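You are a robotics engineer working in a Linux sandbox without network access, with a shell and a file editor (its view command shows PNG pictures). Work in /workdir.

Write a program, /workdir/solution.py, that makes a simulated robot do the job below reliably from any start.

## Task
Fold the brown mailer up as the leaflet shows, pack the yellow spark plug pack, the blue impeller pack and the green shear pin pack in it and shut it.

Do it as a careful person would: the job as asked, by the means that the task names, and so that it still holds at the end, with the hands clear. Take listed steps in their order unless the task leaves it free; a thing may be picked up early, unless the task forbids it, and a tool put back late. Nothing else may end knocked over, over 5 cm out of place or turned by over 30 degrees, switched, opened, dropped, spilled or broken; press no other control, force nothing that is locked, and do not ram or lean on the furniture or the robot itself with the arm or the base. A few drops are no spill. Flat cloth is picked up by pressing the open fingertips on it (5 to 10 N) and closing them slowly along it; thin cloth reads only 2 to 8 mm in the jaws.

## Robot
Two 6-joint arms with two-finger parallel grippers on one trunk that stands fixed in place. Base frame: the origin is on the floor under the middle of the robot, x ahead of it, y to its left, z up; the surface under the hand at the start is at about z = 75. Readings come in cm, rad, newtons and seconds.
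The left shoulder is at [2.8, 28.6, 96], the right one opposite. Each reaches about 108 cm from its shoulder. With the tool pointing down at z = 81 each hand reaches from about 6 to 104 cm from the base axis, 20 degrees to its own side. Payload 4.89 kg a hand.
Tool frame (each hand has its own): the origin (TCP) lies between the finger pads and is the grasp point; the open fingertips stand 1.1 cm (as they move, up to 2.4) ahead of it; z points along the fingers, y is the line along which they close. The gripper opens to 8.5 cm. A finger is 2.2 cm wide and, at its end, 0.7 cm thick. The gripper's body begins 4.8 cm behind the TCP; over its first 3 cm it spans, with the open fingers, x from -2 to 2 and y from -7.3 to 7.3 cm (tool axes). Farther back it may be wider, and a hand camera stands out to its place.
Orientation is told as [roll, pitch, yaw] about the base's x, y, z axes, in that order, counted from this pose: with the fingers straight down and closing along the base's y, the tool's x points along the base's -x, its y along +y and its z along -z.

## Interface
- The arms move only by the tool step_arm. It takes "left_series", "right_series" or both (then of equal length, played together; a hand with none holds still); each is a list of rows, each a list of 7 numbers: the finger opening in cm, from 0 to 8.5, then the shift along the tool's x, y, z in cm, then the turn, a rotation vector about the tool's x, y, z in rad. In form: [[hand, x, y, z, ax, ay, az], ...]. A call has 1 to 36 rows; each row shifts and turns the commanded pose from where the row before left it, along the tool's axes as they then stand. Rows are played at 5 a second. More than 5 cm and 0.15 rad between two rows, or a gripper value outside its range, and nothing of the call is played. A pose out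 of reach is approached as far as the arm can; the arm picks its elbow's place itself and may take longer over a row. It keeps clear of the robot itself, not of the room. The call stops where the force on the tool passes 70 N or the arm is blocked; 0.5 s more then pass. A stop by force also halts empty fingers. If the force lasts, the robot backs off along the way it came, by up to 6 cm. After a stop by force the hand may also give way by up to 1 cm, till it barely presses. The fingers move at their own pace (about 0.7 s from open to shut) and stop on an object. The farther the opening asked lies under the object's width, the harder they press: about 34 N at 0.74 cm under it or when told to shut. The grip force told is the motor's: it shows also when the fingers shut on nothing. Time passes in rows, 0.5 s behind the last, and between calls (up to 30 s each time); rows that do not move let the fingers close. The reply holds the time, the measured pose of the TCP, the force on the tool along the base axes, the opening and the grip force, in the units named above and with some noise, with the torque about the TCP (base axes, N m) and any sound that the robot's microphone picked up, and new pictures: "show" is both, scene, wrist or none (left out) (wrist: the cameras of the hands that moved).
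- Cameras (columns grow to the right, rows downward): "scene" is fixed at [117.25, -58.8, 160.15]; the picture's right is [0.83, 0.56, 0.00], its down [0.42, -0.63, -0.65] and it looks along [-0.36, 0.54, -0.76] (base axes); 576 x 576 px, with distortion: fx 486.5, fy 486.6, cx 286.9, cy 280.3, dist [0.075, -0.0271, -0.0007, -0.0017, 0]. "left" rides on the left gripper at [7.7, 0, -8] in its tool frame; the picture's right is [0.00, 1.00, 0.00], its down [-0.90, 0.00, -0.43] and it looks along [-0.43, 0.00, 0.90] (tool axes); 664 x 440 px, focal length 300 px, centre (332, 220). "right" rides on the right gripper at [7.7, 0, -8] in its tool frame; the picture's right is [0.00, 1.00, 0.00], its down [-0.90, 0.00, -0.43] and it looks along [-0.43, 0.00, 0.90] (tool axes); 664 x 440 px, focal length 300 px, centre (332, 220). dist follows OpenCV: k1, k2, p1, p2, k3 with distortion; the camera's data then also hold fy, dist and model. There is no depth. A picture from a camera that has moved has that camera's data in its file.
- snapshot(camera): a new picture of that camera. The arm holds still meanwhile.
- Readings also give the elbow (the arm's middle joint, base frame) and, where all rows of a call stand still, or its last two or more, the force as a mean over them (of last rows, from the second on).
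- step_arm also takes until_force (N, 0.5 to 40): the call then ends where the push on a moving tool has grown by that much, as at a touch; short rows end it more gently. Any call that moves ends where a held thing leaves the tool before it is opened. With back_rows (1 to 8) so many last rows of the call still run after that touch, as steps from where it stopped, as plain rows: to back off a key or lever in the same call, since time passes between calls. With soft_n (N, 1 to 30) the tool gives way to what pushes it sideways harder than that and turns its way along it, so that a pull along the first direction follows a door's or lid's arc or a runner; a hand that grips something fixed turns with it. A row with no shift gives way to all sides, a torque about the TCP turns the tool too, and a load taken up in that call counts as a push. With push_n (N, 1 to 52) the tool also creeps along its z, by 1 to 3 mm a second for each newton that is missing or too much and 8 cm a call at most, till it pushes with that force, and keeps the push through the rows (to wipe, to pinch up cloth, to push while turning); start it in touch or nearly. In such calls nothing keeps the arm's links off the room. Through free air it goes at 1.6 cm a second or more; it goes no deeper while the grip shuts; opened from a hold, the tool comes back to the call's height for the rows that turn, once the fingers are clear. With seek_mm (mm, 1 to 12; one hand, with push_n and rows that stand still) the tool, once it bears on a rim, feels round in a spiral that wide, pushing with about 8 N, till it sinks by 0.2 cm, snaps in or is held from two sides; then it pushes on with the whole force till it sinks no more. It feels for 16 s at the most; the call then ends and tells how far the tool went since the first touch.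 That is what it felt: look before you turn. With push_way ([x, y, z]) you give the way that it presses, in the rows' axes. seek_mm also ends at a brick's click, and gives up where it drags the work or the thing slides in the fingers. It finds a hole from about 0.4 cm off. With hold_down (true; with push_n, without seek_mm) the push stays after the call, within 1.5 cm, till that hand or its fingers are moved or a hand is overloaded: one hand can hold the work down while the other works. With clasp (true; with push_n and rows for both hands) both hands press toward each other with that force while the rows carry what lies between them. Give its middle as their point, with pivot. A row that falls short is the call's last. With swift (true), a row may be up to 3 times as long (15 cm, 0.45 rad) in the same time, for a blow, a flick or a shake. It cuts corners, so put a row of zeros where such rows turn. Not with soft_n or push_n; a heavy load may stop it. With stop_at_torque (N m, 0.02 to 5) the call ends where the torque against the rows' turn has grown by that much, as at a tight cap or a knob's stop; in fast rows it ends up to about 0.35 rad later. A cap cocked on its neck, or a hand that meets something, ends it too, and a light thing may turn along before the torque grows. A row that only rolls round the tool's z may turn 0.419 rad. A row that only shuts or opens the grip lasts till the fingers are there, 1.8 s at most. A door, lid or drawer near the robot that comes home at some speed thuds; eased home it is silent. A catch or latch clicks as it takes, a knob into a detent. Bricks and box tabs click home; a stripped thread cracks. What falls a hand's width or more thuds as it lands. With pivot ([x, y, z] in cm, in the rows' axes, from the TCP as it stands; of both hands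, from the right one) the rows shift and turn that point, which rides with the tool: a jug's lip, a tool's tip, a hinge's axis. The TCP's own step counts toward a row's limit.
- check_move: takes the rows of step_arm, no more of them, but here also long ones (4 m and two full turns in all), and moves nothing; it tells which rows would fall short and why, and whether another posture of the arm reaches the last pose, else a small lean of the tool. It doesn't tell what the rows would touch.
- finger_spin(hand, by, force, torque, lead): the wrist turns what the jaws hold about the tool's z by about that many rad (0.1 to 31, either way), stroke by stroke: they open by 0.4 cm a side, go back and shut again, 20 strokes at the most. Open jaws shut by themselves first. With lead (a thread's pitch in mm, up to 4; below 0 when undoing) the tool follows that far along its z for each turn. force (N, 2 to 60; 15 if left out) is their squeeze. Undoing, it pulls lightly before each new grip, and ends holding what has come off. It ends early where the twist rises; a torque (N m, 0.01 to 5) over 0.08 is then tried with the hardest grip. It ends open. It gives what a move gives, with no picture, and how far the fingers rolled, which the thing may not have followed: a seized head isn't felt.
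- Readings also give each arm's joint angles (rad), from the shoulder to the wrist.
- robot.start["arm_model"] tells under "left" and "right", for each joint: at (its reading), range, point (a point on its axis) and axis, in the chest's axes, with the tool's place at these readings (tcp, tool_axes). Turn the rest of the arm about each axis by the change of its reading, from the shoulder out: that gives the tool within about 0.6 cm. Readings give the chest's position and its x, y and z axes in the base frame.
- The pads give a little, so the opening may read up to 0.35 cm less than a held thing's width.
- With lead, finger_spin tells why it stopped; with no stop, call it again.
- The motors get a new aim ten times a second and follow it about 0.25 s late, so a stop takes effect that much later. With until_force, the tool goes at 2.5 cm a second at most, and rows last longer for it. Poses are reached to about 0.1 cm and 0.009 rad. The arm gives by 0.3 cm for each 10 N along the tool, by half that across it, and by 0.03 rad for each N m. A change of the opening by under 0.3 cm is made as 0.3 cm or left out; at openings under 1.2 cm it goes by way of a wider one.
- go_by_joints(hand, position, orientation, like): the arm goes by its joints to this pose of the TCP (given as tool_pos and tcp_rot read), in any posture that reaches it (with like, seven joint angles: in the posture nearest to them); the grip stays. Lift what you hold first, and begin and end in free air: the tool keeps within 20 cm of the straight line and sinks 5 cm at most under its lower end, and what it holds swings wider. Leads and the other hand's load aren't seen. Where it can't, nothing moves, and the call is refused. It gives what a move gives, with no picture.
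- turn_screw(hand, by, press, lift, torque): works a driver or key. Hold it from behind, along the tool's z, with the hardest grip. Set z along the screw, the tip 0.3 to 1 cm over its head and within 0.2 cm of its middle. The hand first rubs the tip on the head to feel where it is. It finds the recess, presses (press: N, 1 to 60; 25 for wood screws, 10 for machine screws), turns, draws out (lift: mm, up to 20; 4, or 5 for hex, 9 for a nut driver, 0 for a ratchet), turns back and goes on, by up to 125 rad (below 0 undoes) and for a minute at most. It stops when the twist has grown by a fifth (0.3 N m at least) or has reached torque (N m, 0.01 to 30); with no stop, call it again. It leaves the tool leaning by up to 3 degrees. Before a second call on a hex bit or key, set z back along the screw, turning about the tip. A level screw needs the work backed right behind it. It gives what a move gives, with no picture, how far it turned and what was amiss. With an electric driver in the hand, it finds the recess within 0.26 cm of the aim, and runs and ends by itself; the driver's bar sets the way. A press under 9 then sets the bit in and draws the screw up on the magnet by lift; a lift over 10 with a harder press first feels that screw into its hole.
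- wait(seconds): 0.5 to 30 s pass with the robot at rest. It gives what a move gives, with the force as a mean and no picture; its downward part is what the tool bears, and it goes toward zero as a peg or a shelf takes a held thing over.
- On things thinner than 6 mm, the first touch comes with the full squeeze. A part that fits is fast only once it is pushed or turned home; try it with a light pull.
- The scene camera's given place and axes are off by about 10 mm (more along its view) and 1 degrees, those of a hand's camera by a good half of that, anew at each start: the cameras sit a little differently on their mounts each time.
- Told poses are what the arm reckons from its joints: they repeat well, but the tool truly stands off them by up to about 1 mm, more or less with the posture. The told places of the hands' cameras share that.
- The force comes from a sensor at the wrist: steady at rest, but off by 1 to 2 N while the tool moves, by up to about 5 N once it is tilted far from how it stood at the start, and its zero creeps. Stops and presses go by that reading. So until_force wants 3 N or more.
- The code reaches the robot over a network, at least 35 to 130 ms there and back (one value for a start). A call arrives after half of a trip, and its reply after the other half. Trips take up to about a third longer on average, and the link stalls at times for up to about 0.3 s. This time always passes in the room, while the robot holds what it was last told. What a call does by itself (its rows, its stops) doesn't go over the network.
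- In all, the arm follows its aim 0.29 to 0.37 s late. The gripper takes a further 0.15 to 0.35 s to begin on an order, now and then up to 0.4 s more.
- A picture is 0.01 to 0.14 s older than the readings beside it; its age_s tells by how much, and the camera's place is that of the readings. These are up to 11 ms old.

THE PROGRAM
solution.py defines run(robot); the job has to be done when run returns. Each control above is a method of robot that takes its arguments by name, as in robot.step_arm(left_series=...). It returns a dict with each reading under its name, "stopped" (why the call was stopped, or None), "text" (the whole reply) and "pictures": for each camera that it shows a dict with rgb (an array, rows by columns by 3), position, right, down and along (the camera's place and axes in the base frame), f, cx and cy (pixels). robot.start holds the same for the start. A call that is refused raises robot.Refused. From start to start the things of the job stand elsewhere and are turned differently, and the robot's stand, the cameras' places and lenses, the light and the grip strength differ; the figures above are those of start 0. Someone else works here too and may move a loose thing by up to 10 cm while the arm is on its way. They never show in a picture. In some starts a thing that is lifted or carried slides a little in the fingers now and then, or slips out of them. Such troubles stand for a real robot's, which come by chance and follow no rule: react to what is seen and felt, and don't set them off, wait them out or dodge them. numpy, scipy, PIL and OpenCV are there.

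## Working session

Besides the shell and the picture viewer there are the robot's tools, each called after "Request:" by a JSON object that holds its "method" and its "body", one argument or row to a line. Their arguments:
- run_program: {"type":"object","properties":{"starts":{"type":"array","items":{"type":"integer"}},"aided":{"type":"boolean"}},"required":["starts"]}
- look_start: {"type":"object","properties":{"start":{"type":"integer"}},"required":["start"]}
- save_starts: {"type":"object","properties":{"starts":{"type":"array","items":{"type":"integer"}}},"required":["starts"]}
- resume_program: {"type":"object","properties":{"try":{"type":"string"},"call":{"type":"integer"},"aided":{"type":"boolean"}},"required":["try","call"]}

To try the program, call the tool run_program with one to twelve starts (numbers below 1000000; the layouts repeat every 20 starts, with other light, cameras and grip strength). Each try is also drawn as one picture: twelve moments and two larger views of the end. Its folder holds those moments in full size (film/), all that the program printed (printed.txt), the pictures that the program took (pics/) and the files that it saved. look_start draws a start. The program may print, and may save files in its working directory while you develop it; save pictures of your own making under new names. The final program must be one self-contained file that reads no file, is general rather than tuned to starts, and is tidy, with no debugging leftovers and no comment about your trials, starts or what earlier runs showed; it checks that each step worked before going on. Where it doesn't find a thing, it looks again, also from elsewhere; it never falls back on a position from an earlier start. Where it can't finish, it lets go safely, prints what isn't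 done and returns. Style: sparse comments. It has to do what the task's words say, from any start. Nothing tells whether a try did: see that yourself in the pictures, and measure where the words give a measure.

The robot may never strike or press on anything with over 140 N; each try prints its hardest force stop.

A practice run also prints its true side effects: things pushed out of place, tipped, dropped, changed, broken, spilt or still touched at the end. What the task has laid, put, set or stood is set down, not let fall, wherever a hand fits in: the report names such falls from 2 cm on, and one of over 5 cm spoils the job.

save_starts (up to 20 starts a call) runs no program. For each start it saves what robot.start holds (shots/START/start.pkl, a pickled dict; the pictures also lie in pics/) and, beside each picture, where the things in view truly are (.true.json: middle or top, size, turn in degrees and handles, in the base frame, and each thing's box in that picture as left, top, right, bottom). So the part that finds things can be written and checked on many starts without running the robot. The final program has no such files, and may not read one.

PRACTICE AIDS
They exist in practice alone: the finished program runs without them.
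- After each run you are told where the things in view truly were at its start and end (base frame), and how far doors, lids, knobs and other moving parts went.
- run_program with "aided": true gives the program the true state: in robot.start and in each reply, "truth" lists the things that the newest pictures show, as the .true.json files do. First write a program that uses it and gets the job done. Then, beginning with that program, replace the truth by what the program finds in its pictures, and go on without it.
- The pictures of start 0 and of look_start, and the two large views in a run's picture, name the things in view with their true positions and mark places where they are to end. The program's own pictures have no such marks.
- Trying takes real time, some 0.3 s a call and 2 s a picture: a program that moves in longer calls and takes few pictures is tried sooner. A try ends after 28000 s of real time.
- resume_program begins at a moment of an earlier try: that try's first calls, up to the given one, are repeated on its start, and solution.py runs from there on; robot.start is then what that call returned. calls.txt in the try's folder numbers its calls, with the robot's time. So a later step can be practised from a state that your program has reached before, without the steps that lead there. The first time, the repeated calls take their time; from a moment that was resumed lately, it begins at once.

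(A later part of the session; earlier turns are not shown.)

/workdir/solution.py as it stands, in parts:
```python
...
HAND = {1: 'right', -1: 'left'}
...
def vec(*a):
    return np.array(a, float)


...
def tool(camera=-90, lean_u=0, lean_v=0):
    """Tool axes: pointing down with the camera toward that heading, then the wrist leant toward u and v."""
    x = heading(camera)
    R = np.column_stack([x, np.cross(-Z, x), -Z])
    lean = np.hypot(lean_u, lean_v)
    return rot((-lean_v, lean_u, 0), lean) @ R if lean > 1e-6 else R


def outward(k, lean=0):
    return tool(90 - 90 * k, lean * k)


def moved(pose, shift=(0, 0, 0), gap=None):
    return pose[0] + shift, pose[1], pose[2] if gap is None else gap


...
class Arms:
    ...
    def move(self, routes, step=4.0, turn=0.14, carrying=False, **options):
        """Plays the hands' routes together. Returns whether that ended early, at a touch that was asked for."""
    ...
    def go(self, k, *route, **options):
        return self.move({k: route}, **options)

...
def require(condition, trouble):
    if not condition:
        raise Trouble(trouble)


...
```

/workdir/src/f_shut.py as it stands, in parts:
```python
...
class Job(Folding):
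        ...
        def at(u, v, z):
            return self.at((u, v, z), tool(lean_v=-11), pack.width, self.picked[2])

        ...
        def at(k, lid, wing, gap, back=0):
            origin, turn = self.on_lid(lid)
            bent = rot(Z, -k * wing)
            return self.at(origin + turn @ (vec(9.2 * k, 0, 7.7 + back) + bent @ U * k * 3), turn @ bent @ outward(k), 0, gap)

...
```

Request:
{"method": "resume_program", "body": {
  "try": "054_start43",
  "call": 164,
  "aided": true
}}

```text
start 43: the program ran to its end; ended at 586 s after 154 calls; force stops 0; side effects: spares plug pack was dropped, not set down; yellow spark plug pack was let fall 8 cm into its place; picture: runs/066_start43/film.png
truly, at the start (base frame, cm): brown mailer middle [52.9, 18.7, 75.1], turned -90.0 degrees; yellow spark plug pack middle [45.0, -23.7, 77.1], turned 94.0 degrees; brown mailer inside top [53.3, 18.7, 75.3], turned -90.0 degrees; blue impeller pack middle [51.9, -23.2, 77.2], turned 94.0 degrees; green shear pin pack middle [59.9, -22.6, 76.9], turned 94.0 degrees; spares board middle [53.4, -23.1, 75.4], turned 94.0 degrees; brown mailer left back ear middle [62.0, 31.5, 75.1], turned to 0.0 degrees (shut 90.0, open 0.0); brown mailer left lid wing middle [71.4, 30.3, 75.1], turned to 0.0 degrees (shut 90.0, open 0.0); brown mailer back wall middle [62.2, 18.7, 75.1], turned to -0.0 degrees (shut 90.0, open 0.0); brown mailer lid middle [71.4, 18.8, 75.1], turned to 0.0 degrees (shut 90.0, open 0.0); brown mailer left outer wall middle [52.8, 32.2, 75.1], turned to 0.0 degrees (shut 90.0, open 0.0); brown mailer tuck flap middle [80.1, 18.9, 75.1], turned to -0.0 degrees (shut 90.0, open 0.0); brown mailer left wall top middle [52.8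, 35.7, 75.1], turned to 0.0 degrees (shut 90.0, open 0.0); brown mailer left inner wall middle [52.8, 39.1, 75.1], turned to 0.0 degrees (shut 90.0, open 0.0); brown mailer right lid wing middle [71.5, 7.3, 75.1], turned to 0.0 degrees (shut 90.0, open 0.0); brown mailer right back ear middle [62.2, 6.0, 75.1], turned to 0.0 degrees (shut 90.0, open 0.0)
truly, at the end (base frame, cm): brown mailer middle [53.0, 17.9, 75.1], turned -90.0 degrees; yellow spark plug pack middle [53.3, 11.3, 76.5], turned -1.0 degrees; brown mailer inside top [53.4, 17.9, 75.3], turned -90.0 degrees; blue impeller pack middle [53.7, 17.2, 76.6], turned -1.0 degrees; green shear pin pack middle [53.2, 24.0, 76.3], turned 0.0 degrees; brown mailer right lid wing middle [59.2, 6.3, 87.5], turned to 0.1 degrees (shut 90.0, open 0.0); brown mailer right wall top middle [52.9, 7.9, 81.5], turned to 81.2 degrees (shut 90.0, open 0.0); brown mailer right outer wall middle [52.9, 7.5, 78.3], turned to 89.6 degrees (shut 90.0, open 0.0); brown mailer right inner wall middle [52.9, 8.3, 78.5], turned to 98.1 degrees (shut 90.0, open 0.0); brown mailer left lid wing middle [59.4, 29.4, 87.5], turned to -0.8 degrees (shut 90.0, open 0.0); brown mailer lid middle [59.3, 17.9, 87.4], turned to -0.4 degrees (shut 90.0, open 0.0); brown mailer left wall top middle [53.0, 27.9, 81.5], turned to 80.2 degrees (shut 90.0, open 0.0); brown mailer tuck flap middle [59.4, 17.9, 96.2], turned to -0.8 degrees (shut 90.0, open 0.0); brown mailer front wall middle [46.8, 17.9, 78.3], turned to 89.8 degrees (shut 90.0, open 0.0); brown mailer left outer wall middle [53.0, 28.2, 78.3], turned to 89.6 degrees (shut 90.0, open 0.0); brown mailer left inner wall middle [53.0, 27.5, 78.5], turned to 99.0 degrees (shut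 90.0, open 0.0)
truly, parts that move: brown mailer left back ear turns from 90 (shut) to 0 (open) degrees: 0 at the start, 0 to 89.5 on the way, 89.5 at the end; brown mailer left lid wing turns from 90 (shut) to 0 (open) degrees: 0 at the start, -0.8 to 0.9 on the way, -0.8 at the end; brown mailer back wall turns from 90 (shut) to 0 (open) degrees: -0 at the start, -0 to 89.4 on the way, 89.4 at the end; brown mailer lid turns from 90 (shut) to 0 (open) degrees: 0 at the start, -0.4 to 0.4 on the way, -0.4 at the end; brown mailer left outer wall turns from 90 (shut) to 0 (open) degrees: 0 at the start, 0 to 89.6 on the way, 89.6 at the end; brown mailer tuck flap turns from 90 (shut) to 0 (open) degrees: -0 at the start, -0.8 to -0 on the way, -0.8 at the end; brown mailer left wall top turns from 90 (shut) to 0 (open) degrees: 0 at the start, 0 to 80.3 on the way, 80.2 at the end; brown mailer left inner wall turns from 90 (shut) to 0 (open) degrees: 0 at the start, 0 to 99 on the way, 99 at the end
TROUBLE 6 177 dropped on purpose
TROUBLE 7 229 dropped on purpose
TROUBLE 8 279 dropped on purpose
end 9 586
```

```bash
cd /workdir && cat dev/dbg.py | cut -c1-200; awk 'length>120{print FILENAME": "FNR": "length}' src/*.py
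```

```text
# ---- development only
import inspect, pickle, base64, time as _time
np.set_printoptions(precision=2, suppress=True, linewidth=220)
RESUME = None; LAST = None; TRIES = 2; FIX = True
LOG = []; FITS = []; LOOKS = []
_fit = fit
def fit(*a, **k):
    r = _fit(*a, **k); FITS.append((int(r[1]), round(float(r[2]), 2))); return r
def say(*a, loud=False):
    LOG.append(' '.join(map(str, a)))
    if loud: print(*a)
def short(n):
    return n.replace('left ', 'L').replace('right ', 'R').replace(' wall', '').replace('lid wing', 'wing').replace('tuck ', '').replace(' ear', 'E').replace('wall ', '')
class Spy:
    def __init__(s, robot, n=0):
        s.r, s.n, s.Refused, s.start, s.seen, s.truth, s.job, s.t = robot, n, robot.Refused, robot.start, {}, {}, None, 0
        s.take(robot.start); s.shown = {}
    def take(s, r):
        t = r.get('truth') or []; t = t['things'] if isinstance(t, dict) else t
        s.seen = {x['name'].replace('brown mailer ', ''): x for x in t}; s.truth.update(s.seen); s.t = r.get('time', s.t)
    def true(s, T=None):
        T = T or s.seen; A = []; P = []; Y = []
        for n, (q, d) in {'brown mailer': ((0, 0), 0), 'back wall': ((0, 6.15), 0), 'front wall': ((0, -6.15), 180), 'left outer wall': ((-10.33, 0), -90), 'right outer wall': ((10.33, 0), 90)}.items(
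            t = T.get(n)
            if t is None: continue
            A.append(q); P.append((t.get('pivot') or t['centre'])[:2])
            if 'axis' in t: Y.append(heading(np.degrees(np.arctan2(t['axis'][1], t['axis'][0])) + d))
        st = {h: T[h]['now'] for h in Mailer.HINGES if h in T}
        if Y:
            y = np.mean(Y, 0); yaw = np.degrees(np.arctan2(y[1], y[0])); c = np.mean(np.array(P) - np.array(A) @ rot(Z, yaw)[:2, :2].T, 0)
            st.update(x=c[0], y=c[1], yaw=yaw)
        return st
    def __getattr__(s, name):
        def call(**k):
            w = '>'.join(f.function for f in inspect.stack(0)[::-1] if f.function not in ('run', 'attempt', 'go', 'move', 'call', '<module>', '<listcomp>', 'view', 'both') and f.filename == __file__)
            s.n += 1
            try: r = getattr(s.r, name)(**k)
            except s.Refused as e:
                say(s.n, w, 'REFUSED', e, loud=True); raise
            if name == 'check_move':
                say(s.n, w, 'check', r['text'][:300]); return r
            s.take(r)
            if name == 'snapshot':
                s.views.append(dict(s.seen)); return r
            old, s.job.arms.reply = s.job.arms.reply, r; out = []
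            for h in HAND:
                F = s.job.force(h)
                if HAND[h] + '_series' in k or np.linalg.norm(F) > 4: out.append(f"{HAND[h][0].upper()}{s.job.tips(h)}F{np.round(F).astype(int)}g{s.job.arms.gap(h):.2f}".replace('  ', ' '))
            s.job.arms.reply = old; st = s.true(); ch = {h: v for h, v in st.items() if abs(v - s.shown.get(h, 0)) > (0.12 if h in 'xy' else 0.7 if h == 'yaw' else 1.4)}; s.shown.update(ch)
            ex = [l[:200] for l in r['text'].split('\n') if not l.startswith(('time', 'left_', 'right_', 'chest', 'stopped', 'stops so', 'left joints', 'right joints'))]
            say(s.n, f'{s.t:.0f}s', w, *out, '|', *[f'{short(h)}={v:.1f}' if h in ('x', 'y', 'yaw') else f'{short(h)}={v:.0f}' for h, v in ch.items()], (r["stopped"] or "")[:190], *ex)
            return r
        return call
    views = []
class Debug(Job):
    def look(self, hands, doubts=()):
        prior = dict(self.state); del FITS[:]; spy = self.robot; del spy.views[:]; failed = None; views = []; view = self.arms.view
        self.arms.view = lambda c: views.append(view(c)) or views[-1]
        try: super().look(hands, doubts)
        except Trouble as t: failed = t
        del self.arms.view
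        T = {}; [T.update(v) for v in spy.views]; st = spy.true(T) if T else {}
        err = {h: self.state[h] - v for h, v in st.items()}
        e = {short(h): round(float(v), 2 if h in 'xy' else 1) for h, v in err.items() if h in ('x', 'y', 'yaw') or abs(v) > 4}
        bad = failed or any(abs(v) > (0.5 if h in 'xy' else 2.5 if h == 'yaw' else 12 if any(h in o[0] for o in doubts) else 999) for h, v in err.items())
        say('   look', spy.n, 'BAD' if bad else '', failed or '', FITS, e)
        LOOKS.append(dict(n=spy.n, hands=hands, doubts=doubts, prior=prior, true=st, got=dict(self.state), mounts={c: m.copy() for c, m in self.arms.mounts.items()}))
        if bad and FIX and 'x' in st: self.state.update(st)
        elif failed: raise failed
        return views
    def spot(self, pack, views, near, reach):
        del FITS[:]; r = super().spot(pack, views, near, reach); t = self.robot.seen.get(pack.name) or self.robot.truth.get(pack.name)
        say('   spot', self.robot.n, pack.name[:5], FITS, r and t and vec(r['x'] - t['centre'][0], r['y'] - t['centre'][1], r['z'] + TABLE - t['foot_top_z'][0], wrap(r['yaw'] - t['yaw'], 180)),
            t and ('true', self.local(np.array(t['centre'])), wrap(t['yaw'] - self.state['yaw'], 180).__round__(), t['tilt']))
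        return r
    def belief(self):
        return dict(state=self.state, doubts=self.doubts, packs={p.name: v for p, v in self.packs.items()}, free=self.free, place=self.place, holder=self.holder, mounts=self.arms.mounts, aim=self.arms
def run(robot):
    b = RESUME and robot.start["time"] > 0 and pickle.loads(base64.b64decode(RESUME)); spy = Spy(robot, b['n'] if b else 0); job = spy.job = Debug(spy); steps = job.steps(); B = {}
    try:
        if b:
            job.state, job.doubts, job.free, job.place, job.holder, job.arms.mounts, job.arms.aim = (b[k] for k in ('state', 'doubts', 'free', 'place', 'holder', 'mounts', 'aim'))
            job.arms.aim = job.arms.aim or {k: (*job.arms.pose(k), job.arms.gap(k)) for k in HAND}
            job.packs = {p: b['packs'][p.name] for p in SLOTS}; first = b['step']
        else:
            job.survey(); first = 0; st = spy.true(spy.truth)
            say('survey', FITS[-3:], vec(*[job.state[k] - st.get(k, 0) for k in ('x', 'y', 'yaw')]), job.arms.mounts['left'], job.arms.mounts['right'])
        steps = STEPS(job) if 'STEPS' in globals() else steps
        for i, (name, step) in list(enumerate(steps))[first:LAST]:
            B[i] = pickle.loads(pickle.dumps({**job.belief(), 'step': i})); say('==', i, name, 'after call', spy.n, f't={spy.t:.0f}')
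            for tries in range(TRIES):
                try:
                    if tries: job.withdraw(); job.look([1, -1], job.doubts)
                    step(); break
                except (Trouble, robot.Refused) as t: say('TROUBLE', i, spy.n, str(t)[:110], loud=True)
            else: break
        else: B[i + 1] = {**job.belief(), 'step': i + 1}
        say('end', {short(h): round(v, 1) for h, v in spy.true(spy.truth).items()}); print('end', max(B), round(spy.t))
    except Exception:
        import traceback; say(traceback.format_exc(), loud=True)
    finally:
        open('log.txt', 'w').write('\n'.join(LOG) + '\n'); pickle.dump((B, LOOKS), open('belief.pkl', 'wb'))
src/b_see.py: 163: 123
src/e_fold.py: 47: 124
src/e_fold.py: 207: 122
src/f_shut.py: 159: 126
src/f_shut.py: 175: 128
src/f_shut.py: 178: 125
```

```bash
cd /workdir && cat src/b_see.py
```

```text
# ---------------------------------------------------------------- the die-cut blank

def die():
    """Panels as (name, parent, point on the crease, direction away from the crease, convex outline)."""
    def mirrored(half):
        return half + [(-u, v) for u, v in half[::-1]]

    panels = [('base', None, None, None, mirrored([(10.33, -6.15), (10.33, 6.15)])),
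              ('front wall', 'base', (0, -6.15), -V, mirrored([(10.0, -6.15), (10.0, -12.42)])),
              ('back wall', 'base', (0, 6.15), V, mirrored([(10.0, 6.15), (10.0, 12.44)])),
              ('lid', 'back wall', (0, 12.44), V, mirrored([(9.2, 12.44), (9.2, 24.42)])),
              ('tuck flap', 'lid', (0, 24.42), V,
               mirrored([(8.7, 24.42), (8.7, 27.9), (8.45, 28.95), (7.75, 29.72), (6.7, 30.02)]))]
    ear = [(10.0, 6.35), (15.55, 6.35), (15.55, 10.6), (13.1, 11.97), (10.0, 12.2)]
    wing = [(9.2, 12.62), (11.7, 13.8), (13.7, 16.3), (14.5, 17.9), (14.5, 21.85), (9.2, 23.65)]
    for k, side in HAND.items():
        for name, parent, crease, outline in [
                ('front ear', 'front wall', 10.0, [(u, -v) for u, v in ear]),
                ('back ear', 'back wall', 10.0, ear),
                ('lid wing', 'lid', 9.2, wing),
                ('outer wall', 'base', 10.33, [(10.33, -6.25), (16.63, -6.25), (16.63, 6.25), (10.33, 6.25)]),
                ('wall top', side + ' outer wall', 16.63, [(16.63, -5.8), (17.3, -5.8), (17.3, 5.8), (16.63, 5.8)]),
                ('inner wall', side + ' wall top', 17.3, [(17.3, -5.78), (23.3, -5.5), (23.3, 5.5), (17.3, 5.78)])]:
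            panels.append((f'{side} {name}', parent, (k * crease, 0), k * U, [(k * u, v) for u, v in outline]))
    return panels


class Shape:
    """Convex prisms; each has corners, points on its top, and samples along its edges with the edges' directions."""

    def __init__(self, prisms, spacing, coarse):
        self.corners, self.inner, self.samples, self.tangents = [], [], [], []
        for outline, low, high in prisms:
            faces = [np.array([(u, v, z) for u, v in outline], float) for z in (low, high)]
            edges = [(a, b) for face in faces for a, b in zip(face, np.roll(face, 1, 0))]
            if high - low > 1:
                edges += list(zip(*faces))
            points, ways = [], []
            for a, b in edges:
                n = max(1, int(np.linalg.norm(b - a) / spacing))
                points += [a + (b - a) * (i + 0.5) / n for i in range(n)]
                ways += [unit(b - a)] * n
            us, vs = (np.linspace(a, b, 2 * int((b - a) / coarse) + 3)[1::2]
                      for a, b in zip(np.min(outline, 0), np.max(outline, 0)))
            self.inner.append(np.array([(u, v, high) for u in us for v in vs
                                        if cv2.pointPolygonTest(np.float32(outline), (u, v), False) > 0]))
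            self.corners.append(np.vstack(faces))
            self.samples.append(np.array(points))
            self.tangents.append(np.array(ways))

    def posed(self, parts, state):
        return [points @ R.T + origin for points, (R, origin) in zip(parts, self.frames(state))]


class Mailer(Shape):
    PANELS = die()
    HINGES = [panel[0] for panel in PANELS[1:]]

    def __init__(self):
        super().__init__([(panel[4], -CARD / 2, CARD / 2) for panel in self.PANELS], 0.6, 3.5)

    def frames(self, state):
        frames = {}
        for name, parent, crease, out, _ in self.PANELS:
            if parent is None:
                frames[name] = (rot(Z, state['yaw']) @ rot(-V, state['roll']),
                                vec(state['x'], state['y'], TABLE + CARD / 2 + state['z']))
            else:
                R, origin = frames[parent]
                turn, point = rot((out[1], -out[0], 0), state[name]), vec(*crease, 0)
                frames[name] = R @ turn, origin + R @ (point - turn @ point)
        return list(frames.values())

    @staticmethod
    def contrast(view):
        return view.red - view.blue - 0.12, view.card, view.table, view.likeness


class Pack(Shape):
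    def __init__(self, name, length, width, height, colour):
        self.name, self.length, self.width, self.height, self.colour = name, length, width, height, colour
        outline = [(a * length / 2, b * width / 2) for a, b in ((1, 1), (-1, 1), (-1, -1), (1, -1))]
        super().__init__([(outline, 0, height)], 0.4, 0.9)

    @staticmethod
    def frames(state):
        return [(rot(Z, state['yaw']), vec(state['x'], state['y'], TABLE + state['z']))]

    def contrast(self, view):
        coloured = morph(self.colour(view.red, view.blue) & (view.light > 22), cv2.MORPH_OPEN, 2)
        body = morph(coloured, cv2.MORPH_CLOSE, 11)
        band = view.light < 0.62 * cv2.morphologyEx(view.light, cv2.MORPH_CLOSE, np.ones((13, 13), np.uint8))
        ground = morph((view.card | view.table) & ~band, cv2.MORPH_OPEN, 3) & ~body
        tone = cv2.GaussianBlur(0.5 - ground.astype(np.float32), (0, 0), 1.0)
        return tone, morph(body, cv2.MORPH_DILATE, 25) & ~ground, ground, body - np.float32(1) * ground


MAILER = Mailer()
GREEN = Pack('green shear pin pack', 7.0, 4.2, 2.0, lambda red, blue: (red < -0.3) & (blue < -0.15))
YELLOW = Pack('yellow spark plug pack', 9.0, 2.6, 2.4, lambda red, blue: (red > 0) & (blue < -0.65 - 1.5 * red))
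BLUE = Pack('blue impeller pack', 5.6, 5.4, 2.6, lambda red, blue: (red < -0.35) & (blue > 0.3))


# ---------------------------------------------------------------- pictures

HALO = 0.6  # pixels by which blur widens a bright outline
GRID = np.stack(np.meshgrid(np.arange(0.0, 130), np.arange(-100.0, 100), [TABLE], indexing='ij'), -1)[:, :, 0]


def morph(mask, operation, size):
    return cv2.morphologyEx(mask.view(np.uint8), operation, np.ones((size, size), np.uint8)) > 0


def sample(image, pixels, smooth=False):
    if image.dtype == bool:
        image = image.view(np.uint8)
    pixels = pixels.astype(np.float32).reshape(len(pixels), -1, 2)
    return cv2.remap(image, pixels, None, cv2.INTER_LINEAR if smooth else cv2.INTER_NEAREST)


def table_tint(tints, red, blue):
    """Adds these tints to the camera's tally, and finds the table's: the card's lies a fixed step from it."""
    tints += np.histogram2d(red, blue, 80, [(-1, 1)] * 2)[0]
    count, levels = cv2.GaussianBlur(tints, (0, 0), 1), np.arange(-1, 1, 0.025) + 0.0125
    reds, blues = levels[:-16, None], levels[None, 14:]
    usual = np.exp(-((reds + 0.22) ** 2 + (blues - 0.06) ** 2) / 0.08)
    pairs = count[:-16, 14:] * np.sqrt(count[16:, :-14] + 1) * usual
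    row, column = np.unravel_index(pairs.argmax(), pairs.shape)
    return reds[row, 0], blues[0, column]


class View:
    """A picture, its colours balanced on the table top and sorted into card and table.

    mount corrects the camera's told place and axes; a state may add to it under the keys (camera, 0..5).
    """

    def __init__(self, camera, picture, mount, tints):
        self.camera, self.lens, self.mount, self.contrasts = camera, picture, mount, {}
        self.axes = np.array([picture['right'], picture['down'], picture['along']], float)
        self.position = np.array(picture['position'], float)
        rgb = cv2.GaussianBlur(picture['rgb'].astype(np.float32), (0, 0), 0.7) + 3
        self.size = rgb.shape[:2]
        red, blue = np.log(rgb[..., 0] / rgb[..., 1]), np.log(rgb[..., 2] / rgb[..., 1])
        lit = rgb[..., 1] > 70
        tint = table_tint(tints, red[lit], blue[lit])
        top = lit & (abs(red - tint[0]) < 0.13) & (abs(blue - tint[1]) < 0.13)
        if top.mean() > 0.02:
            tint = np.median(red[top]), np.median(blue[top])
        rgb *= np.exp([-0.22 - tint[0], 0, 0.06 - tint[1]]).astype(np.float32)
        self.red, self.blue = np.log(rgb[..., 0] / rgb[..., 1]), np.log(rgb[..., 2] / rgb[..., 1])
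        self.light = rgb[..., 1]
        self.table = (abs(self.red + 0.24) < 0.17) & (abs(self.blue - 0.07) < 0.15) & (self.light > 25)
        self.card = ((self.red > 0.1) & (self.red < 0.75) & (self.blue < -0.15) & (self.blue > -0.5 - 1.2 * self.red)
                     & (rgb[..., 0] - rgb[..., 2] > 16))
        self.likeness = self.card - np.float32(2) * self.table

    def against(self, free):
        """Takes brown for the mailer only in front of free table, since board and floor are brown too."""
        row, column = np.indices(self.size)
        rays = np.dstack([column - self.lens['cx'], row - self.lens['cy'], np.full(self.size, self.lens['f'])]) @ self.axes
        ground = self.position + rays * (TABLE - self.position[2]) / np.minimum(rays[..., 2:], -1)
        self.likeness[self.card & (sample(morph(free, cv2.MORPH_ERODE, 3), (ground - GRID[0, 0])[..., 1::-1]) == 0)] = 0
        return self

    def contrast(self, shape):
        """Images of: a tone that is positive on the shape, its inside, its background, and the likeness to it."""
        if shape not in self.contrasts:
            self.contrasts[shape] = shape.contrast(self)
        return self.contrasts[shape]

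    def project(self, points, state):
        mount, lens = self.mount + [state.get((self.camera, i), 0.0) for i in range(6)], self.lens
        p = (points - self.position) @ (Rotation.from_rotvec(np.radians(mount[3:])).as_matrix() @ self.axes).T
        p += mount[:3]
        depth = np.maximum(p[..., 2], 1.0)
        x, y = p[..., 0] / depth, p[..., 1] / depth
        if lens.get('dist') is not None:
            k1, k2, p1, p2, k3 = lens['dist']
            r2 = np.minimum(x * x + y * y, 1.0)
            radial = 1 + r2 * (k1 + r2 * (k2 + r2 * k3))
            x, y = (x * radial + 2 * p1 * x * y + p2 * (r2 + 2 * x * x),
                    y * radial + p1 * (r2 + 2 * y * y) + 2 * p2 * x * y)
        return np.stack([lens['cx'] + lens['f'] * x, lens['cy'] + lens.get('fy', lens['f']) * y], -1) - 0.5

    def silhouette(self, shape, state, scale=1):
        mask = np.zeros((self.size[0] * scale, self.size[1] * scale), np.uint8)
        for corners in shape.posed(shape.corners, state):
            pixels = np.clip((self.project(corners, state) + 0.5) * scale - 0.5, -4000, 4000)
            cv2.fillConvexPoly(mask, cv2.convexHull(np.round(pixels * 16).astype(np.int32)), 1, shift=4)
        return mask


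def outline_offsets(view, shape, state, reach):
    """The samples on the shape's silhouette, their outward normals, and how far out the seen outline lies."""
    points = np.vstack(shape.posed(shape.samples, state))
    pixels = view.project(points, state)
    ahead = [p + 0.1 * t for p, t in zip(shape.samples, shape.tangents)]
    along = view.project(np.vstack(shape.posed(ahead, state)), state) - pixels
    normals = along[:, ::-1] * (1, -1) / (np.linalg.norm(along, axis=1, keepdims=True) + 1e-9)
    mask = view.silhouette(shape, state, 3)
    probes = pixels[:, None] + normals[:, None] * vec(-4, -2, -0.7, 0.7, 2, 4)[:, None]
    covered = sample(mask, (probes + 0.5) * 3 - 0.5) > 0
    flip = covered[:, 3]
    normals[flip], covered[flip] = -normals[flip], covered[flip, ::-1]
    framed = np.all((pixels > 4) & (pixels < np.array(view.size[::-1]) - 5), 1)
    index = np.flatnonzero(framed & covered[:, 1] & covered[:, 2] & ~covered[:, 3:].any(1)
                           & ((points - view.position) @ view.axes[2] > 5))
    if not len(index):
        return index, normals[index], np.zeros(0), np.zeros(0, bool)
    steps = np.arange(-reach - 3, reach + 5.0)
    probes = pixels[index, None] + normals[index, None] * steps[:, None]
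    tone, inner, outer, _ = view.contrast(shape)
    tone, inner, outer = sample(tone, probes, True), sample(inner, probes) > 0, sample(outer, probes) > 0
    a, b = tone[:, 3:-4], tone[:, 4:-3]
    crossing = (a > 0) & (b <= 0) & (inner[:, 1:-6] | inner[:, :-7]) & (outer[:, 6:-1] | outer[:, 7:])
    offsets = np.where(crossing, steps[3:-4] + a / np.maximum(a - b, 1e-6) - HALO, np.inf)
    offsets = offsets[np.arange(len(index)), abs(offsets).argmin(1)]
    # where the outside is seen just inside the outline, or the outline is found, the sample tells something
    telling = np.isfinite(offsets) | outer[:, reach]
    return index, normals[index], offsets, telling


def fit(views, shape, state, spread, reaches=(24, 16, 10, 6, 4, 3, 3)):
    """Moves the entries of state that spread names till the shape's outline lies on the pictures.

    Returns the new state, and the count and share of outline samples that agree with it.
    """
    names, state = list(spread), dict(state)
    prior, sigma = np.array([state.get(n, 0.0) for n in names]), np.array([spread[n] for n in names], float)
    values = prior.copy()
    for reach in reaches:
        state.update(zip(names, values))
        H, g, agree, told = np.diag(sigma ** -2), (prior - values) / sigma ** 2, 0, 0
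        points = np.vstack(shape.posed(shape.samples, state))
        trials = [{**state, n: state[n] + 0.02} for n in names]
        moved = [points if isinstance(n, tuple) else np.vstack(shape.posed(shape.samples, t))
                 for n, t in zip(names, trials)]
        for view in views:
            index, normals, offsets, telling = outline_offsets(view, shape, state, reach)
            agree, told = agree + np.sum(abs(offsets) < 2), told + telling.sum()
            found = np.isfinite(offsets)
            if found.sum() < 3:
                continue
            index, normals, offsets = index[found], normals[found], offsets[found]
            here = view.project(points[index], state)
            J = np.stack([np.sum((view.project(p[index], t) - here) * normals, 1) / 0.02
                          for p, t in zip(moved, trials)], 1)
            noise = max(1.0, reach / 3)
            weights = 1 / (1 + (offsets / noise) ** 2) / noise ** 2 / max(1.0, len(index) / 50)
            H += J.T @ (J * weights[:, None])
            g += J.T @ (weights * offsets)
        values = values + np.linalg.solve(H, g)
    state.update(zip(names, values))
    return state, agree, agree / max(told, 1)


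def search(views, shape, state, reach, step, yaws):
    """For each yaw the place within reach that lays the shape best on its colour; the best of them first."""
    local = np.vstack(shape.posed(shape.inner, {**state, 'x': 0, 'y': 0, 'yaw': 0}))
    shifts = np.arange(-reach, reach + step / 2, step)
    places = np.array([(state['x'] + a, state['y'] + b, 0) for a in shifts for b in shifts])
    found = []
    for yaw in yaws:
        points = places[:, None] + local @ rot(Z, yaw).T
        scores = sum(sample(view.contrast(shape)[3], view.project(points, state)).mean(1) for view in views)
        x, y, _ = places[scores >= scores.max() - 0.02].mean(0) if reach < 6 else places[scores.argmax()]
        found.append((scores.max(), {**state, 'x': x, 'y': y, 'yaw': yaw}))
    return [state for _, state in sorted(found, key=lambda entry: -entry[0])]


def find(views, shape, state, reach, step, yaws, spread):
    """Searches coarsely, then finely, and fits; returns the best result of fit."""
    results = []
    for rough in search(views, shape, state, reach, step, yaws)[:4]:
        close = search(views, shape, rough, 1.5 * step, step / 4, rough['yaw'] + np.arange(-6, 7, 3))[0]
        results.append(fit(views, shape, close, spread))
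    return max(results, key=lambda result: result[1] * result[2])


def choose(views, state, options):
    """The mailer's state with that option whose silhouette covers most card and least table.

    What the pictures cannot tell apart is settled by the nearness to the given state.
    """
    def score(option):
        trial = {**state, **option}
        covered = sum(np.sign(view.likeness[view.silhouette(MAILER, trial) > 0]).sum() for view in views)
        return covered - 2 * sum(abs(value - state[name]) for name, value in option.items())

    return {**state, **max(options, key=score)}
```

```bash
cd /workdir && python3 - <<'E'
import sys
sys.path.insert(0,'dev'); from ed import Ed
e=Ed('b_see.py')
e("""        rays = np.dstack([column - self.lens['cx'], row - self.lens['cy'], np.full(self.size, self.lens['f'])]) @ self.axes
""","""        lens = self.lens
        rays = np.dstack([column - lens['cx'], row - lens['cy'], np.full(self.size, lens['f'])]) @ self.axes
""")
e=Ed('e_fold.py')
e("""        self.go(k, self.at(start + Z * 8, tool()), self.at(start + Z * 0.8, tool()), 1, self.at(start + Z * 0.3, tool()), 1)
""","""        self.go(k, self.at(start + Z * 8, tool()), self.at(start + Z * 0.8, tool()), 1,
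                self.at(start + Z * 0.3, tool()), 1)
""")
e("""            self.go(k, at(9.9, 2.4, -4, 2), at(10, 1.9, -4, 2), at(10.1, 1.9, -4, squeeze), 3, at(10.4, 2, 0, squeeze), 4)
""","""            self.go(k, at(9.9, 2.4, -4, 2), at(10, 1.9, -4, 2), at(10.1, 1.9, -4, squeeze), 3,
                    at(10.4, 2, 0, squeeze), 4)
""")
e=Ed('f_shut.py')
e("""            return self.at(origin + turn @ (vec(9.2 * k, 0, 7.7 + back) + bent @ U * k * 3), turn @ bent @ outward(k), 0, gap)
""","""            tips = origin + turn @ (vec(9.2 * k, 0, 7.7 + back) + bent @ U * k * 3)
            return self.at(tips, turn @ bent @ outward(k), 0, gap)
""")
e("""        self.move({k: [moved(self.arms.aim[k], self.axes @ U * 8 * k), self.at((22 * k, -4, 20), outward(k), 2)] for k in HAND})
""","""        self.move({k: [moved(self.arms.aim[k], self.axes @ U * 8 * k), self.at((22 * k, -4, 20), outward(k), 2)]
                   for k in HAND})
""")
e("""        require(self.state['lid'] > 27 and min(self.state[name] for name in names.values()) > 75, 'the wings are not inside')
""","""        require(self.state['lid'] > 27 and min(self.state[name] for name in names.values()) > 75,
                'the wings are not inside')
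""")
E
awk 'length>120{print FILENAME": "FNR": "length}' src/*.py; cp -r src src_066; printf 'FIX=False\nTRIES=4\n' > dev/opt.py; ./mk.sh dev/dbg.py dev/opt.py; time sh dev/mk_all.sh 2>&1 | tail -25 | cut -c1-160; ./mk.sh dev/dbg.py dev/opt.py; tail -3 solution.py
```

```text
TROUBLE raising the front wall the front wall does not come off the table ['front_wall:728', 'require:496'] fold [ 53  29 -99] shut [  61   14.   -105] over (-9
8 start [  52    30 -103]   
TROUBLE raising the front wall the front wall does not come off the table ['front_wall:728', 'require:496'] fold [  58   29 -106] shut [  62.     22.   -106] ov
9 start [ 45  22 -76]   
TROUBLE raising the front wall the front wall does not come off the table ['front_wall:728', 'require:496'] fold [ 52  25 -94] shut [  61   14.   -105] over (-5
10 start [ 51  18 -93]   
TROUBLE raising the front wall the front wall does not come off the table ['front_wall:728', 'require:496'] fold [ 52  17 -89] shut [  61.     14.   -105] over 
11 start [  50   16 -108]   
TROUBLE raising the front wall the front wall does not come off the table ['front_wall:728', 'require:496'] fold [ 52  17 -89] shut [  61.     14.   -105] over 
12 start [ 51  23 -43]   
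TROUBLE raising the front wall the front wall does not come off the table ['front_wall:728', 'require:496'] fold [ 52  27 -94 ] shut [  61   13 -106] over (-2, 
13 start [ 52  14 -62]   
TROUBLE raising the front wall the front wall does not come off the table ['front_wall:728', 'require:496'] fold [ 52  21 -89] shut [  61   14.   -105] over (-9
14 start [ 53  14 -68]   
TROUBLE raising the front wall the front wall does not come off the table ['front_wall:728', 'require:496'] fold [ 52  17.   -89] shut [  61   14.   -106.  ] ov
15 start [  51     4 -126 ]   
TROUBLE raising the front wall the front wall does not come off the table ['front_wall:728', 'require:496'] fold [ 52   6 -89] shut [  60    7.   -106] over (-2
16 start [ 53  10.   -65]   
TROUBLE raising the front wall the front wall does not come off the table ['front_wall:728', 'require:496'] fold [ 52  13.   -89] shut [  61.     13.   -106] ov
17 start [ 54   6 -53]   
TROUBLE raising the front wall the front wall does not come off the table ['front_wall:728', 'require:496'] fold [ 52  15 -89] shut [  60   14.   -106.  ] over 
18 start [  47   20 -105]   
TROUBLE raising the front wall the front wall does not come off the table ['front_wall:728', 'require:496'] fold [ 52  25.   -89] shut [  61   13 -106] over (-9
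19 start [ 46   17 -51]   
TROUBLE raising the front wall the front wall does not come off the table ['front_wall:728', 'require:496'] fold [ 52  24.   -90.  ] shut [  61   14.   -106.  ]
        open('log.txt', 'w').write('\n'.join(LOG) + '\n'); pickle.dump((B, LOOKS), open('belief.pkl', 'wb'))
FIX=False
TRIES=4
real	2m8.600s
user	3m51.512s
sys	0m9.591s
```

Request:
{"method": "run_program", "body": {
  "starts": [61,64,65,68,75,77,78,79,48,72,66,67],
  "aided": true
}}

```text
start 61: the program ran to its end; ended at 543 s after 275 calls; force stops 0; side effects: none; picture: runs/067_start61/film.png
truly, at the start (base frame, cm): brown mailer middle [53.2, 9.5, 75.2], turned -122.0 degrees; yellow spark plug pack middle [57.8, -24.2, 77.1], turned -91.0 degrees; brown mailer inside top [53.5, 9.3, 75.3], turned -122.0 degrees; blue impeller pack middle [50.8, -24.1, 77.2], turned -91.0 degrees; green shear pin pack middle [42.8, -23.9, 76.9], turned -91.0 degrees; brown mailer back wall middle [61.1, 4.7, 75.2], turned to -0.0 degrees (shut 90.0, open 0.0); brown mailer front wall middle [45.3, 14.4, 75.2], turned to -0.0 degrees (shut 90.0, open 0.0); brown mailer left outer wall middle [60.3, 21.0, 75.2], turned to -0.0 degrees (shut 90.0, open 0.0); used spark plug middle [66.0, -54.5, 79.4], turned -180.0 degrees; used spark plug middle [62.4, -54.5, 79.4], turned -180.0 degrees; brown mailer left back ear middle [67.7, 15.6, 75.2], turned to 0.0 degrees (shut 90.0, open 0.0); brown mailer left front ear middle [52.1, 25.2, 75.2], turned to -0.0 degrees (shut 90.0, open 0.0); brown mailer left wall top middle [62.1, 24.0, 75.2], turned to 0.0 degrees (shut 90.0, open 0.0); brown mailer right outer wall middle [46.1, -2.0, 75.2], turned to -0.0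 degrees (shut 90.0, open 0.0); spark plug block middle [62.4, -54.5, 76.5], turned -180.0 degrees; brown mailer right back ear middle [54.3, -6.1, 75.2], turned to -0.0 degrees (shut 90.0, open 0.0)
truly, at the end (base frame, cm): brown mailer right wall top middle [53.1, -1.8, 81.5], turned to 81.6 degrees (shut 90.0, open 0.0); brown mailer left wall top middle [58.8, 17.5, 81.5], turned to 80.2 degrees (shut 90.0, open 0.0); spares board middle [49.3, -24.0, 75.4], turned -91.0 degrees; brown mailer right outer wall middle [53.1, -2.1, 78.3], turned to 89.6 degrees (shut 90.0, open 0.0); brown mailer left outer wall middle [58.9, 17.8, 78.3], turned to 89.6 degrees (shut 90.0, open 0.0); brown mailer right lid wing middle [53.3, -1.0, 79.0], turned to 89.0 degrees (shut 90.0, open 0.0); brown mailer right inner wall middle [53.3, -1.4, 78.4], turned to 97.7 degrees (shut 90.0, open 0.0); brown mailer left lid wing middle [58.5, 16.7, 79.0], turned to 89.0 degrees (shut 90.0, open 0.0); brown mailer left inner wall middle [58.7, 17.1, 78.5], turned to 99.0 degrees (shut 90.0, open 0.0); brown mailer lid middle [56.0, 7.8, 81.3], turned to 89.8 degrees (shut 90.0, open 0.0); brown mailer tuck flap middle [50.3, 9.5, 78.4], turned to 89.8 degrees (shut 90.0, open 0.0); brown mailer front wall middle [50.0, 9.6, 78.3], turned to 89.2 degrees (shut 90.0, open 0.0); brown mailer back wall middle [61.8, 6.1, 78.3], turned to 91.1 degrees (shut 90.0, open 0.0); mailer leaflet middle [89.1, 19.7, 88.3], turned -81.0 degrees
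truly, parts that move: brown mailer back wall turns from 90 (shut) to 0 (open) degrees: -0 at the start, -0 to 91.2 on the way, 91.1 at the end; brown mailer front wall turns from 90 (shut) to 0 (open) degrees: -0 at the start, -0 to 146.7 on the way, 89.2 at the end; brown mailer left outer wall turns from 90 (shut) to 0 (open) degrees: -0 at the start, -0.1 to 90.5 on the way, 89.6 at the end; brown mailer left back ear turns from 90 (shut) to 0 (open) degrees: 0 at the start, -25.2 to 148.9 on the way, 89.6 at the end; brown mailer left front ear turns from 90 (shut) to 0 (open) degrees: -0 at the start, -27.9 to 147.5 on the way, 89.5 at the end; brown mailer left wall top turns from 90 (shut) to 0 (open) degrees: 0 at the start, -0.6 to 88.7 on the way, 80.2 at the end; brown mailer right outer wall turns from 90 (shut) to 0 (open) degrees: -0 at the start, -0 to 90.4 on the way, 89.6 at the end; brown mailer right back ear turns from 90 (shut) to 0 (open) degrees: -0 at the start, -23.2 to 149 on the way, 89.6 at the end
end 13 543

start 64: the program ran to its end; ended at 571 s after 290 calls; force stops 0; side effects: none; picture: runs/067_start64/film.png
truly, at the start (base frame, cm): brown mailer middle [47.2, 10.4, 75.1], turned -117.0 degrees; yellow spark plug pack middle [59.1, -21.8, 77.1], turned -90.0 degrees; brown mailer inside top [47.6, 10.2, 75.3], turned -117.0 degrees; blue impeller pack middle [52.1, -21.8, 77.2], turned -90.0 degrees; green shear pin pack middle [44.1, -21.7, 76.9], turned -90.0 degrees; used spark plug middle [66.0, -54.5, 79.4], turned 180.0 degrees; used spark plug middle [62.4, -54.5, 79.4], turned 180.0 degrees; spark plug block middle [62.4, -54.5, 76.5], turned 180.0 degrees; plug tester hood middle [86.7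, -65.0, 87.7], turned to -0.0 degrees (shut 0.0, open 100.0); brown mailer left back ear middle [61.1, 17.7, 75.1], turned to 0.0 degrees (shut 90.0, open 0.0); brown mailer back wall middle [55.5, 6.2, 75.1], turned to -0.0 degrees (shut 90.0, open 0.0); brown mailer left outer wall middle [53.3, 22.5, 75.1], turned to 0.0 degrees (shut 90.0, open 0.0); brown mailer left wall top middle [54.9, 25.6, 75.1], turned to 0.0 degrees (shut 90.0, open 0.0); spark plug tester test key middle [78.4, -67.2, 80.0], slid to -0.0 (shut 0.0, open 0.2); brown mailer left inner wall middle [56.4, 28.7, 75.1], turned to 0.0 degrees (shut 90.0, open 0.0); brown mailer left lid wing middle [69.0, 12.4, 75.1], turned to 0.0 degrees (shut 90.0, open 0.0)
truly, at the end (base frame, cm): brown mailer right wall top middle [53.1, 9.6, 81.5], turned to 81.5 degrees (shut 90.0, open 0.0); brown mailer left wall top middle [58.7, 28.9, 81.5], turned to 86.3 degrees (shut 90.0, open 0.0); brown mailer right outer wall middle [53.0, 9.3, 78.3], turned to 89.6 degrees (shut 90.0, open 0.0); brown mailer right lid wing middle [53.3, 10.4, 79.0], turned to 89.0 degrees (shut 90.0, open 0.0); brown mailer right inner wall middle [53.2, 10.0, 78.4], turned to 97.8 degrees (shut 90.0, open 0.0); brown mailer left outer wall middle [58.8, 29.2, 78.3], turned to 89.6 degrees (shut 90.0, open 0.0); brown mailer left lid wing middle [58.5, 28.1, 79.0], turned to 89.0 degrees (shut 90.0, open 0.0); brown mailer left inner wall middle [58.6, 28.5, 78.4], turned to 93.1 degrees (shut 90.0, open 0.0); spares board middle [50.6, -21.7, 75.4], turned -90.0 degrees; brown mailer lid middle [55.9, 19.2, 81.4], turned to 89.4 degrees (shut 90.0, open 0.0); brown mailer tuck flap middle [50.3, 20.9, 78.5], turned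 to 90.2 degrees (shut 90.0, open 0.0); brown mailer front wall middle [50.0, 21.0, 78.3], turned to 89.1 degrees (shut 90.0, open 0.0); brown mailer back wall middle [61.7, 17.5, 78.3], turned to 91.2 degrees (shut 90.0, open 0.0)
truly, parts that move: plug tester hood turns from 0 (shut) to 100 (open) degrees: -0 at the start, -0 to -0 on the way, -0 at the end; brown mailer left back ear turns from 90 (shut) to 0 (open) degrees: 0 at the start, -25 to 147.3 on the way, 89.6 at the end; brown mailer back wall turns from 90 (shut) to 0 (open) degrees: -0 at the start, -0.1 to 144.7 on the way, 91.2 at the end; brown mailer left outer wall turns from 90 (shut) to 0 (open) degrees: 0 at the start, 0 to 90.4 on the way, 89.6 at the end; brown mailer left wall top turns from 90 (shut) to 0 (open) degrees: 0 at the start, -0.5 to 87.5 on the way, 86.3 at the end; spark plug tester test key slides from 0 (shut) to 2 (open) mm: -0 at the start, -0 to -0 on the way, -0 at the end; brown mailer left inner wall turns from 90 (shut) to 0 (open) degrees: 0 at the start, 0 to 118.8 on the way, 93.1 at the end; brown mailer left lid wing turns from 90 (shut) to 0 (open) degrees: 0 at the start, 0 to 90.9 on the way, 89 at the end
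end 13 570

start 65: the program ran to its end; ended at 593 s after 294 calls; force stops 0; side effects: none; picture: runs/067_start65/film.png
truly, at the start (base frame, cm): brown mailer middle [53.8, 8.4, 75.1], turned -66.0 degrees; yellow spark plug pack middle [68.4, -24.3, 77.1], turned -91.0 degrees; brown mailer inside top [54.2, 8.6, 75.3], turned -66.0 degrees; blue impeller pack middle [61.4, -24.1, 77.2], turned -91.0 degrees; green shear pin pack middle [53.4, -24.0, 76.9], turned -91.0 degrees; brown mailer lid middle [70.7, 15.8, 75.1], turned to -0.0 degrees (shut 90.0, open 0.0); brown mailer back wall middle [62.3, 12.2, 75.1], turned to -0.0 degrees (shut 90.0, open 0.0); brown mailer left lid wing middle [66.2, 26.4, 75.1], turned to 0.0 degrees (shut 90.0, open 0.0); brown mailer left back ear middle [57.1, 23.8, 75.1], turned to 0.0 degrees (shut 90.0, open 0.0); brown mailer tuck flap middle [78.7, 19.3, 75.1], turned to -0.0 degrees (shut 90.0, open 0.0); brown mailer right lid wing middle [75.4, 5.3, 75.1], turned to 0.0 degrees (shut 90.0, open 0.0); brown mailer right back ear middle [67.3, 0.4, 75.1], turned to 0.0 degrees (shut 90.0, open 0.0); brown mailer left outer wall middle [48.4, 20.8, 75.1], turned to 0.0 degrees (shut 90.0, open 0.0); brown mailer left wall top middle [47.0, 24.0, 75.1], turned to 0.0 degrees (shut 90.0, open 0.0); spares board middle [59.9, -24.1, 75.4], turned -91.0 degrees; brown mailer left inner wall middle [45.6, 27.1, 75.1], turned to 0.0 degrees (shut 90.0, open 0.0)
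truly, at the end (base frame, cm): brown mailer right wall top middle [58.1, 3.6, 81.5], turned to 82.7 degrees (shut 90.0, open 0.0); brown mailer left wall top middle [63.7, 22.9, 81.5], turned to 84.6 degrees (shut 90.0, open 0.0); brown mailer right outer wall middle [58.0, 3.3, 78.3], turned to 89.6 degrees (shut 90.0, open 0.0); brown mailer left outer wall middle [63.8, 23.2, 78.3], turned to 89.6 degrees (shut 90.0, open 0.0); brown mailer right lid wing middle [58.3, 4.4, 79.0], turned to 89.0 degrees (shut 90.0, open 0.0); brown mailer left lid wing middle [63.5, 22.1, 79.0], turned to 89.0 degrees (shut 90.0, open 0.0); brown mailer right inner wall middle [58.2, 4.0, 78.4], turned to 96.6 degrees (shut 90.0, open 0.0); brown mailer left inner wall middle [63.6, 22.5, 78.4], turned to 94.7 degrees (shut 90.0, open 0.0); spares board middle [59.9, -24.1, 75.4], turned -91.0 degrees; brown mailer lid middle [60.9, 13.3, 81.3], turned to 90.3 degrees (shut 90.0, open 0.0); brown mailer tuck flap middle [55.2, 14.9, 78.3], turned to 89.4 degrees (shut 90.0, open 0.0); brown mailer front wall middle [55.0, 15.0, 78.3], turned to 89.2 degrees (shut 90.0, open 0.0); brown mailer back wall middle [66.7, 11.6, 78.3], turned to 91.2 degrees (shut 90.0, open 0.0)
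truly, parts that move: brown mailer lid turns from 90 (shut) to 0 (open) degrees: -0 at the start, -0 to 90.3 on the way, 90.3 at the end; brown mailer back wall turns from 90 (shut) to 0 (open) degrees: -0 at the start, -0 to 91.2 on the way, 91.2 at the end; brown mailer left lid wing turns from 90 (shut) to 0 (open) degrees: 0 at the start, 0 to 90 on the way, 89 at the end; brown mailer left back ear turns from 90 (shut) to 0 (open) degrees: 0 at the start, -25.1 to 147.5 on the way, 89.6 at the end; brown mailer tuck flap turns from 90 (shut) to 0 (open) degrees: -0 at the start, -0.6 to 111.7 on the way, 89.4 at the end; brown mailer right lid wing turns from 90 (shut) to 0 (open) degrees: 0 at the start, 0 to 90.6 on the way, 89 at the end; brown mailer right back ear turns from 90 (shut) to 0 (open) degrees: 0 at the start, -23.5 to 146.3 on the way, 89.6 at the end; brown mailer left outer wall turns from 90 (shut) to 0 (open) degrees: 0 at the start, 0 to 90.5 on the way, 89.6 at the end
TROUBLE 6 175 stopped in row 5 (right hand): the held thing left the tool; the commanded pose is now the measured one
end 13 593

start 68: the program ran to its end; ended at 553 s after 281 calls; force stops 0; side effects: none; picture: runs/067_start68/film.png
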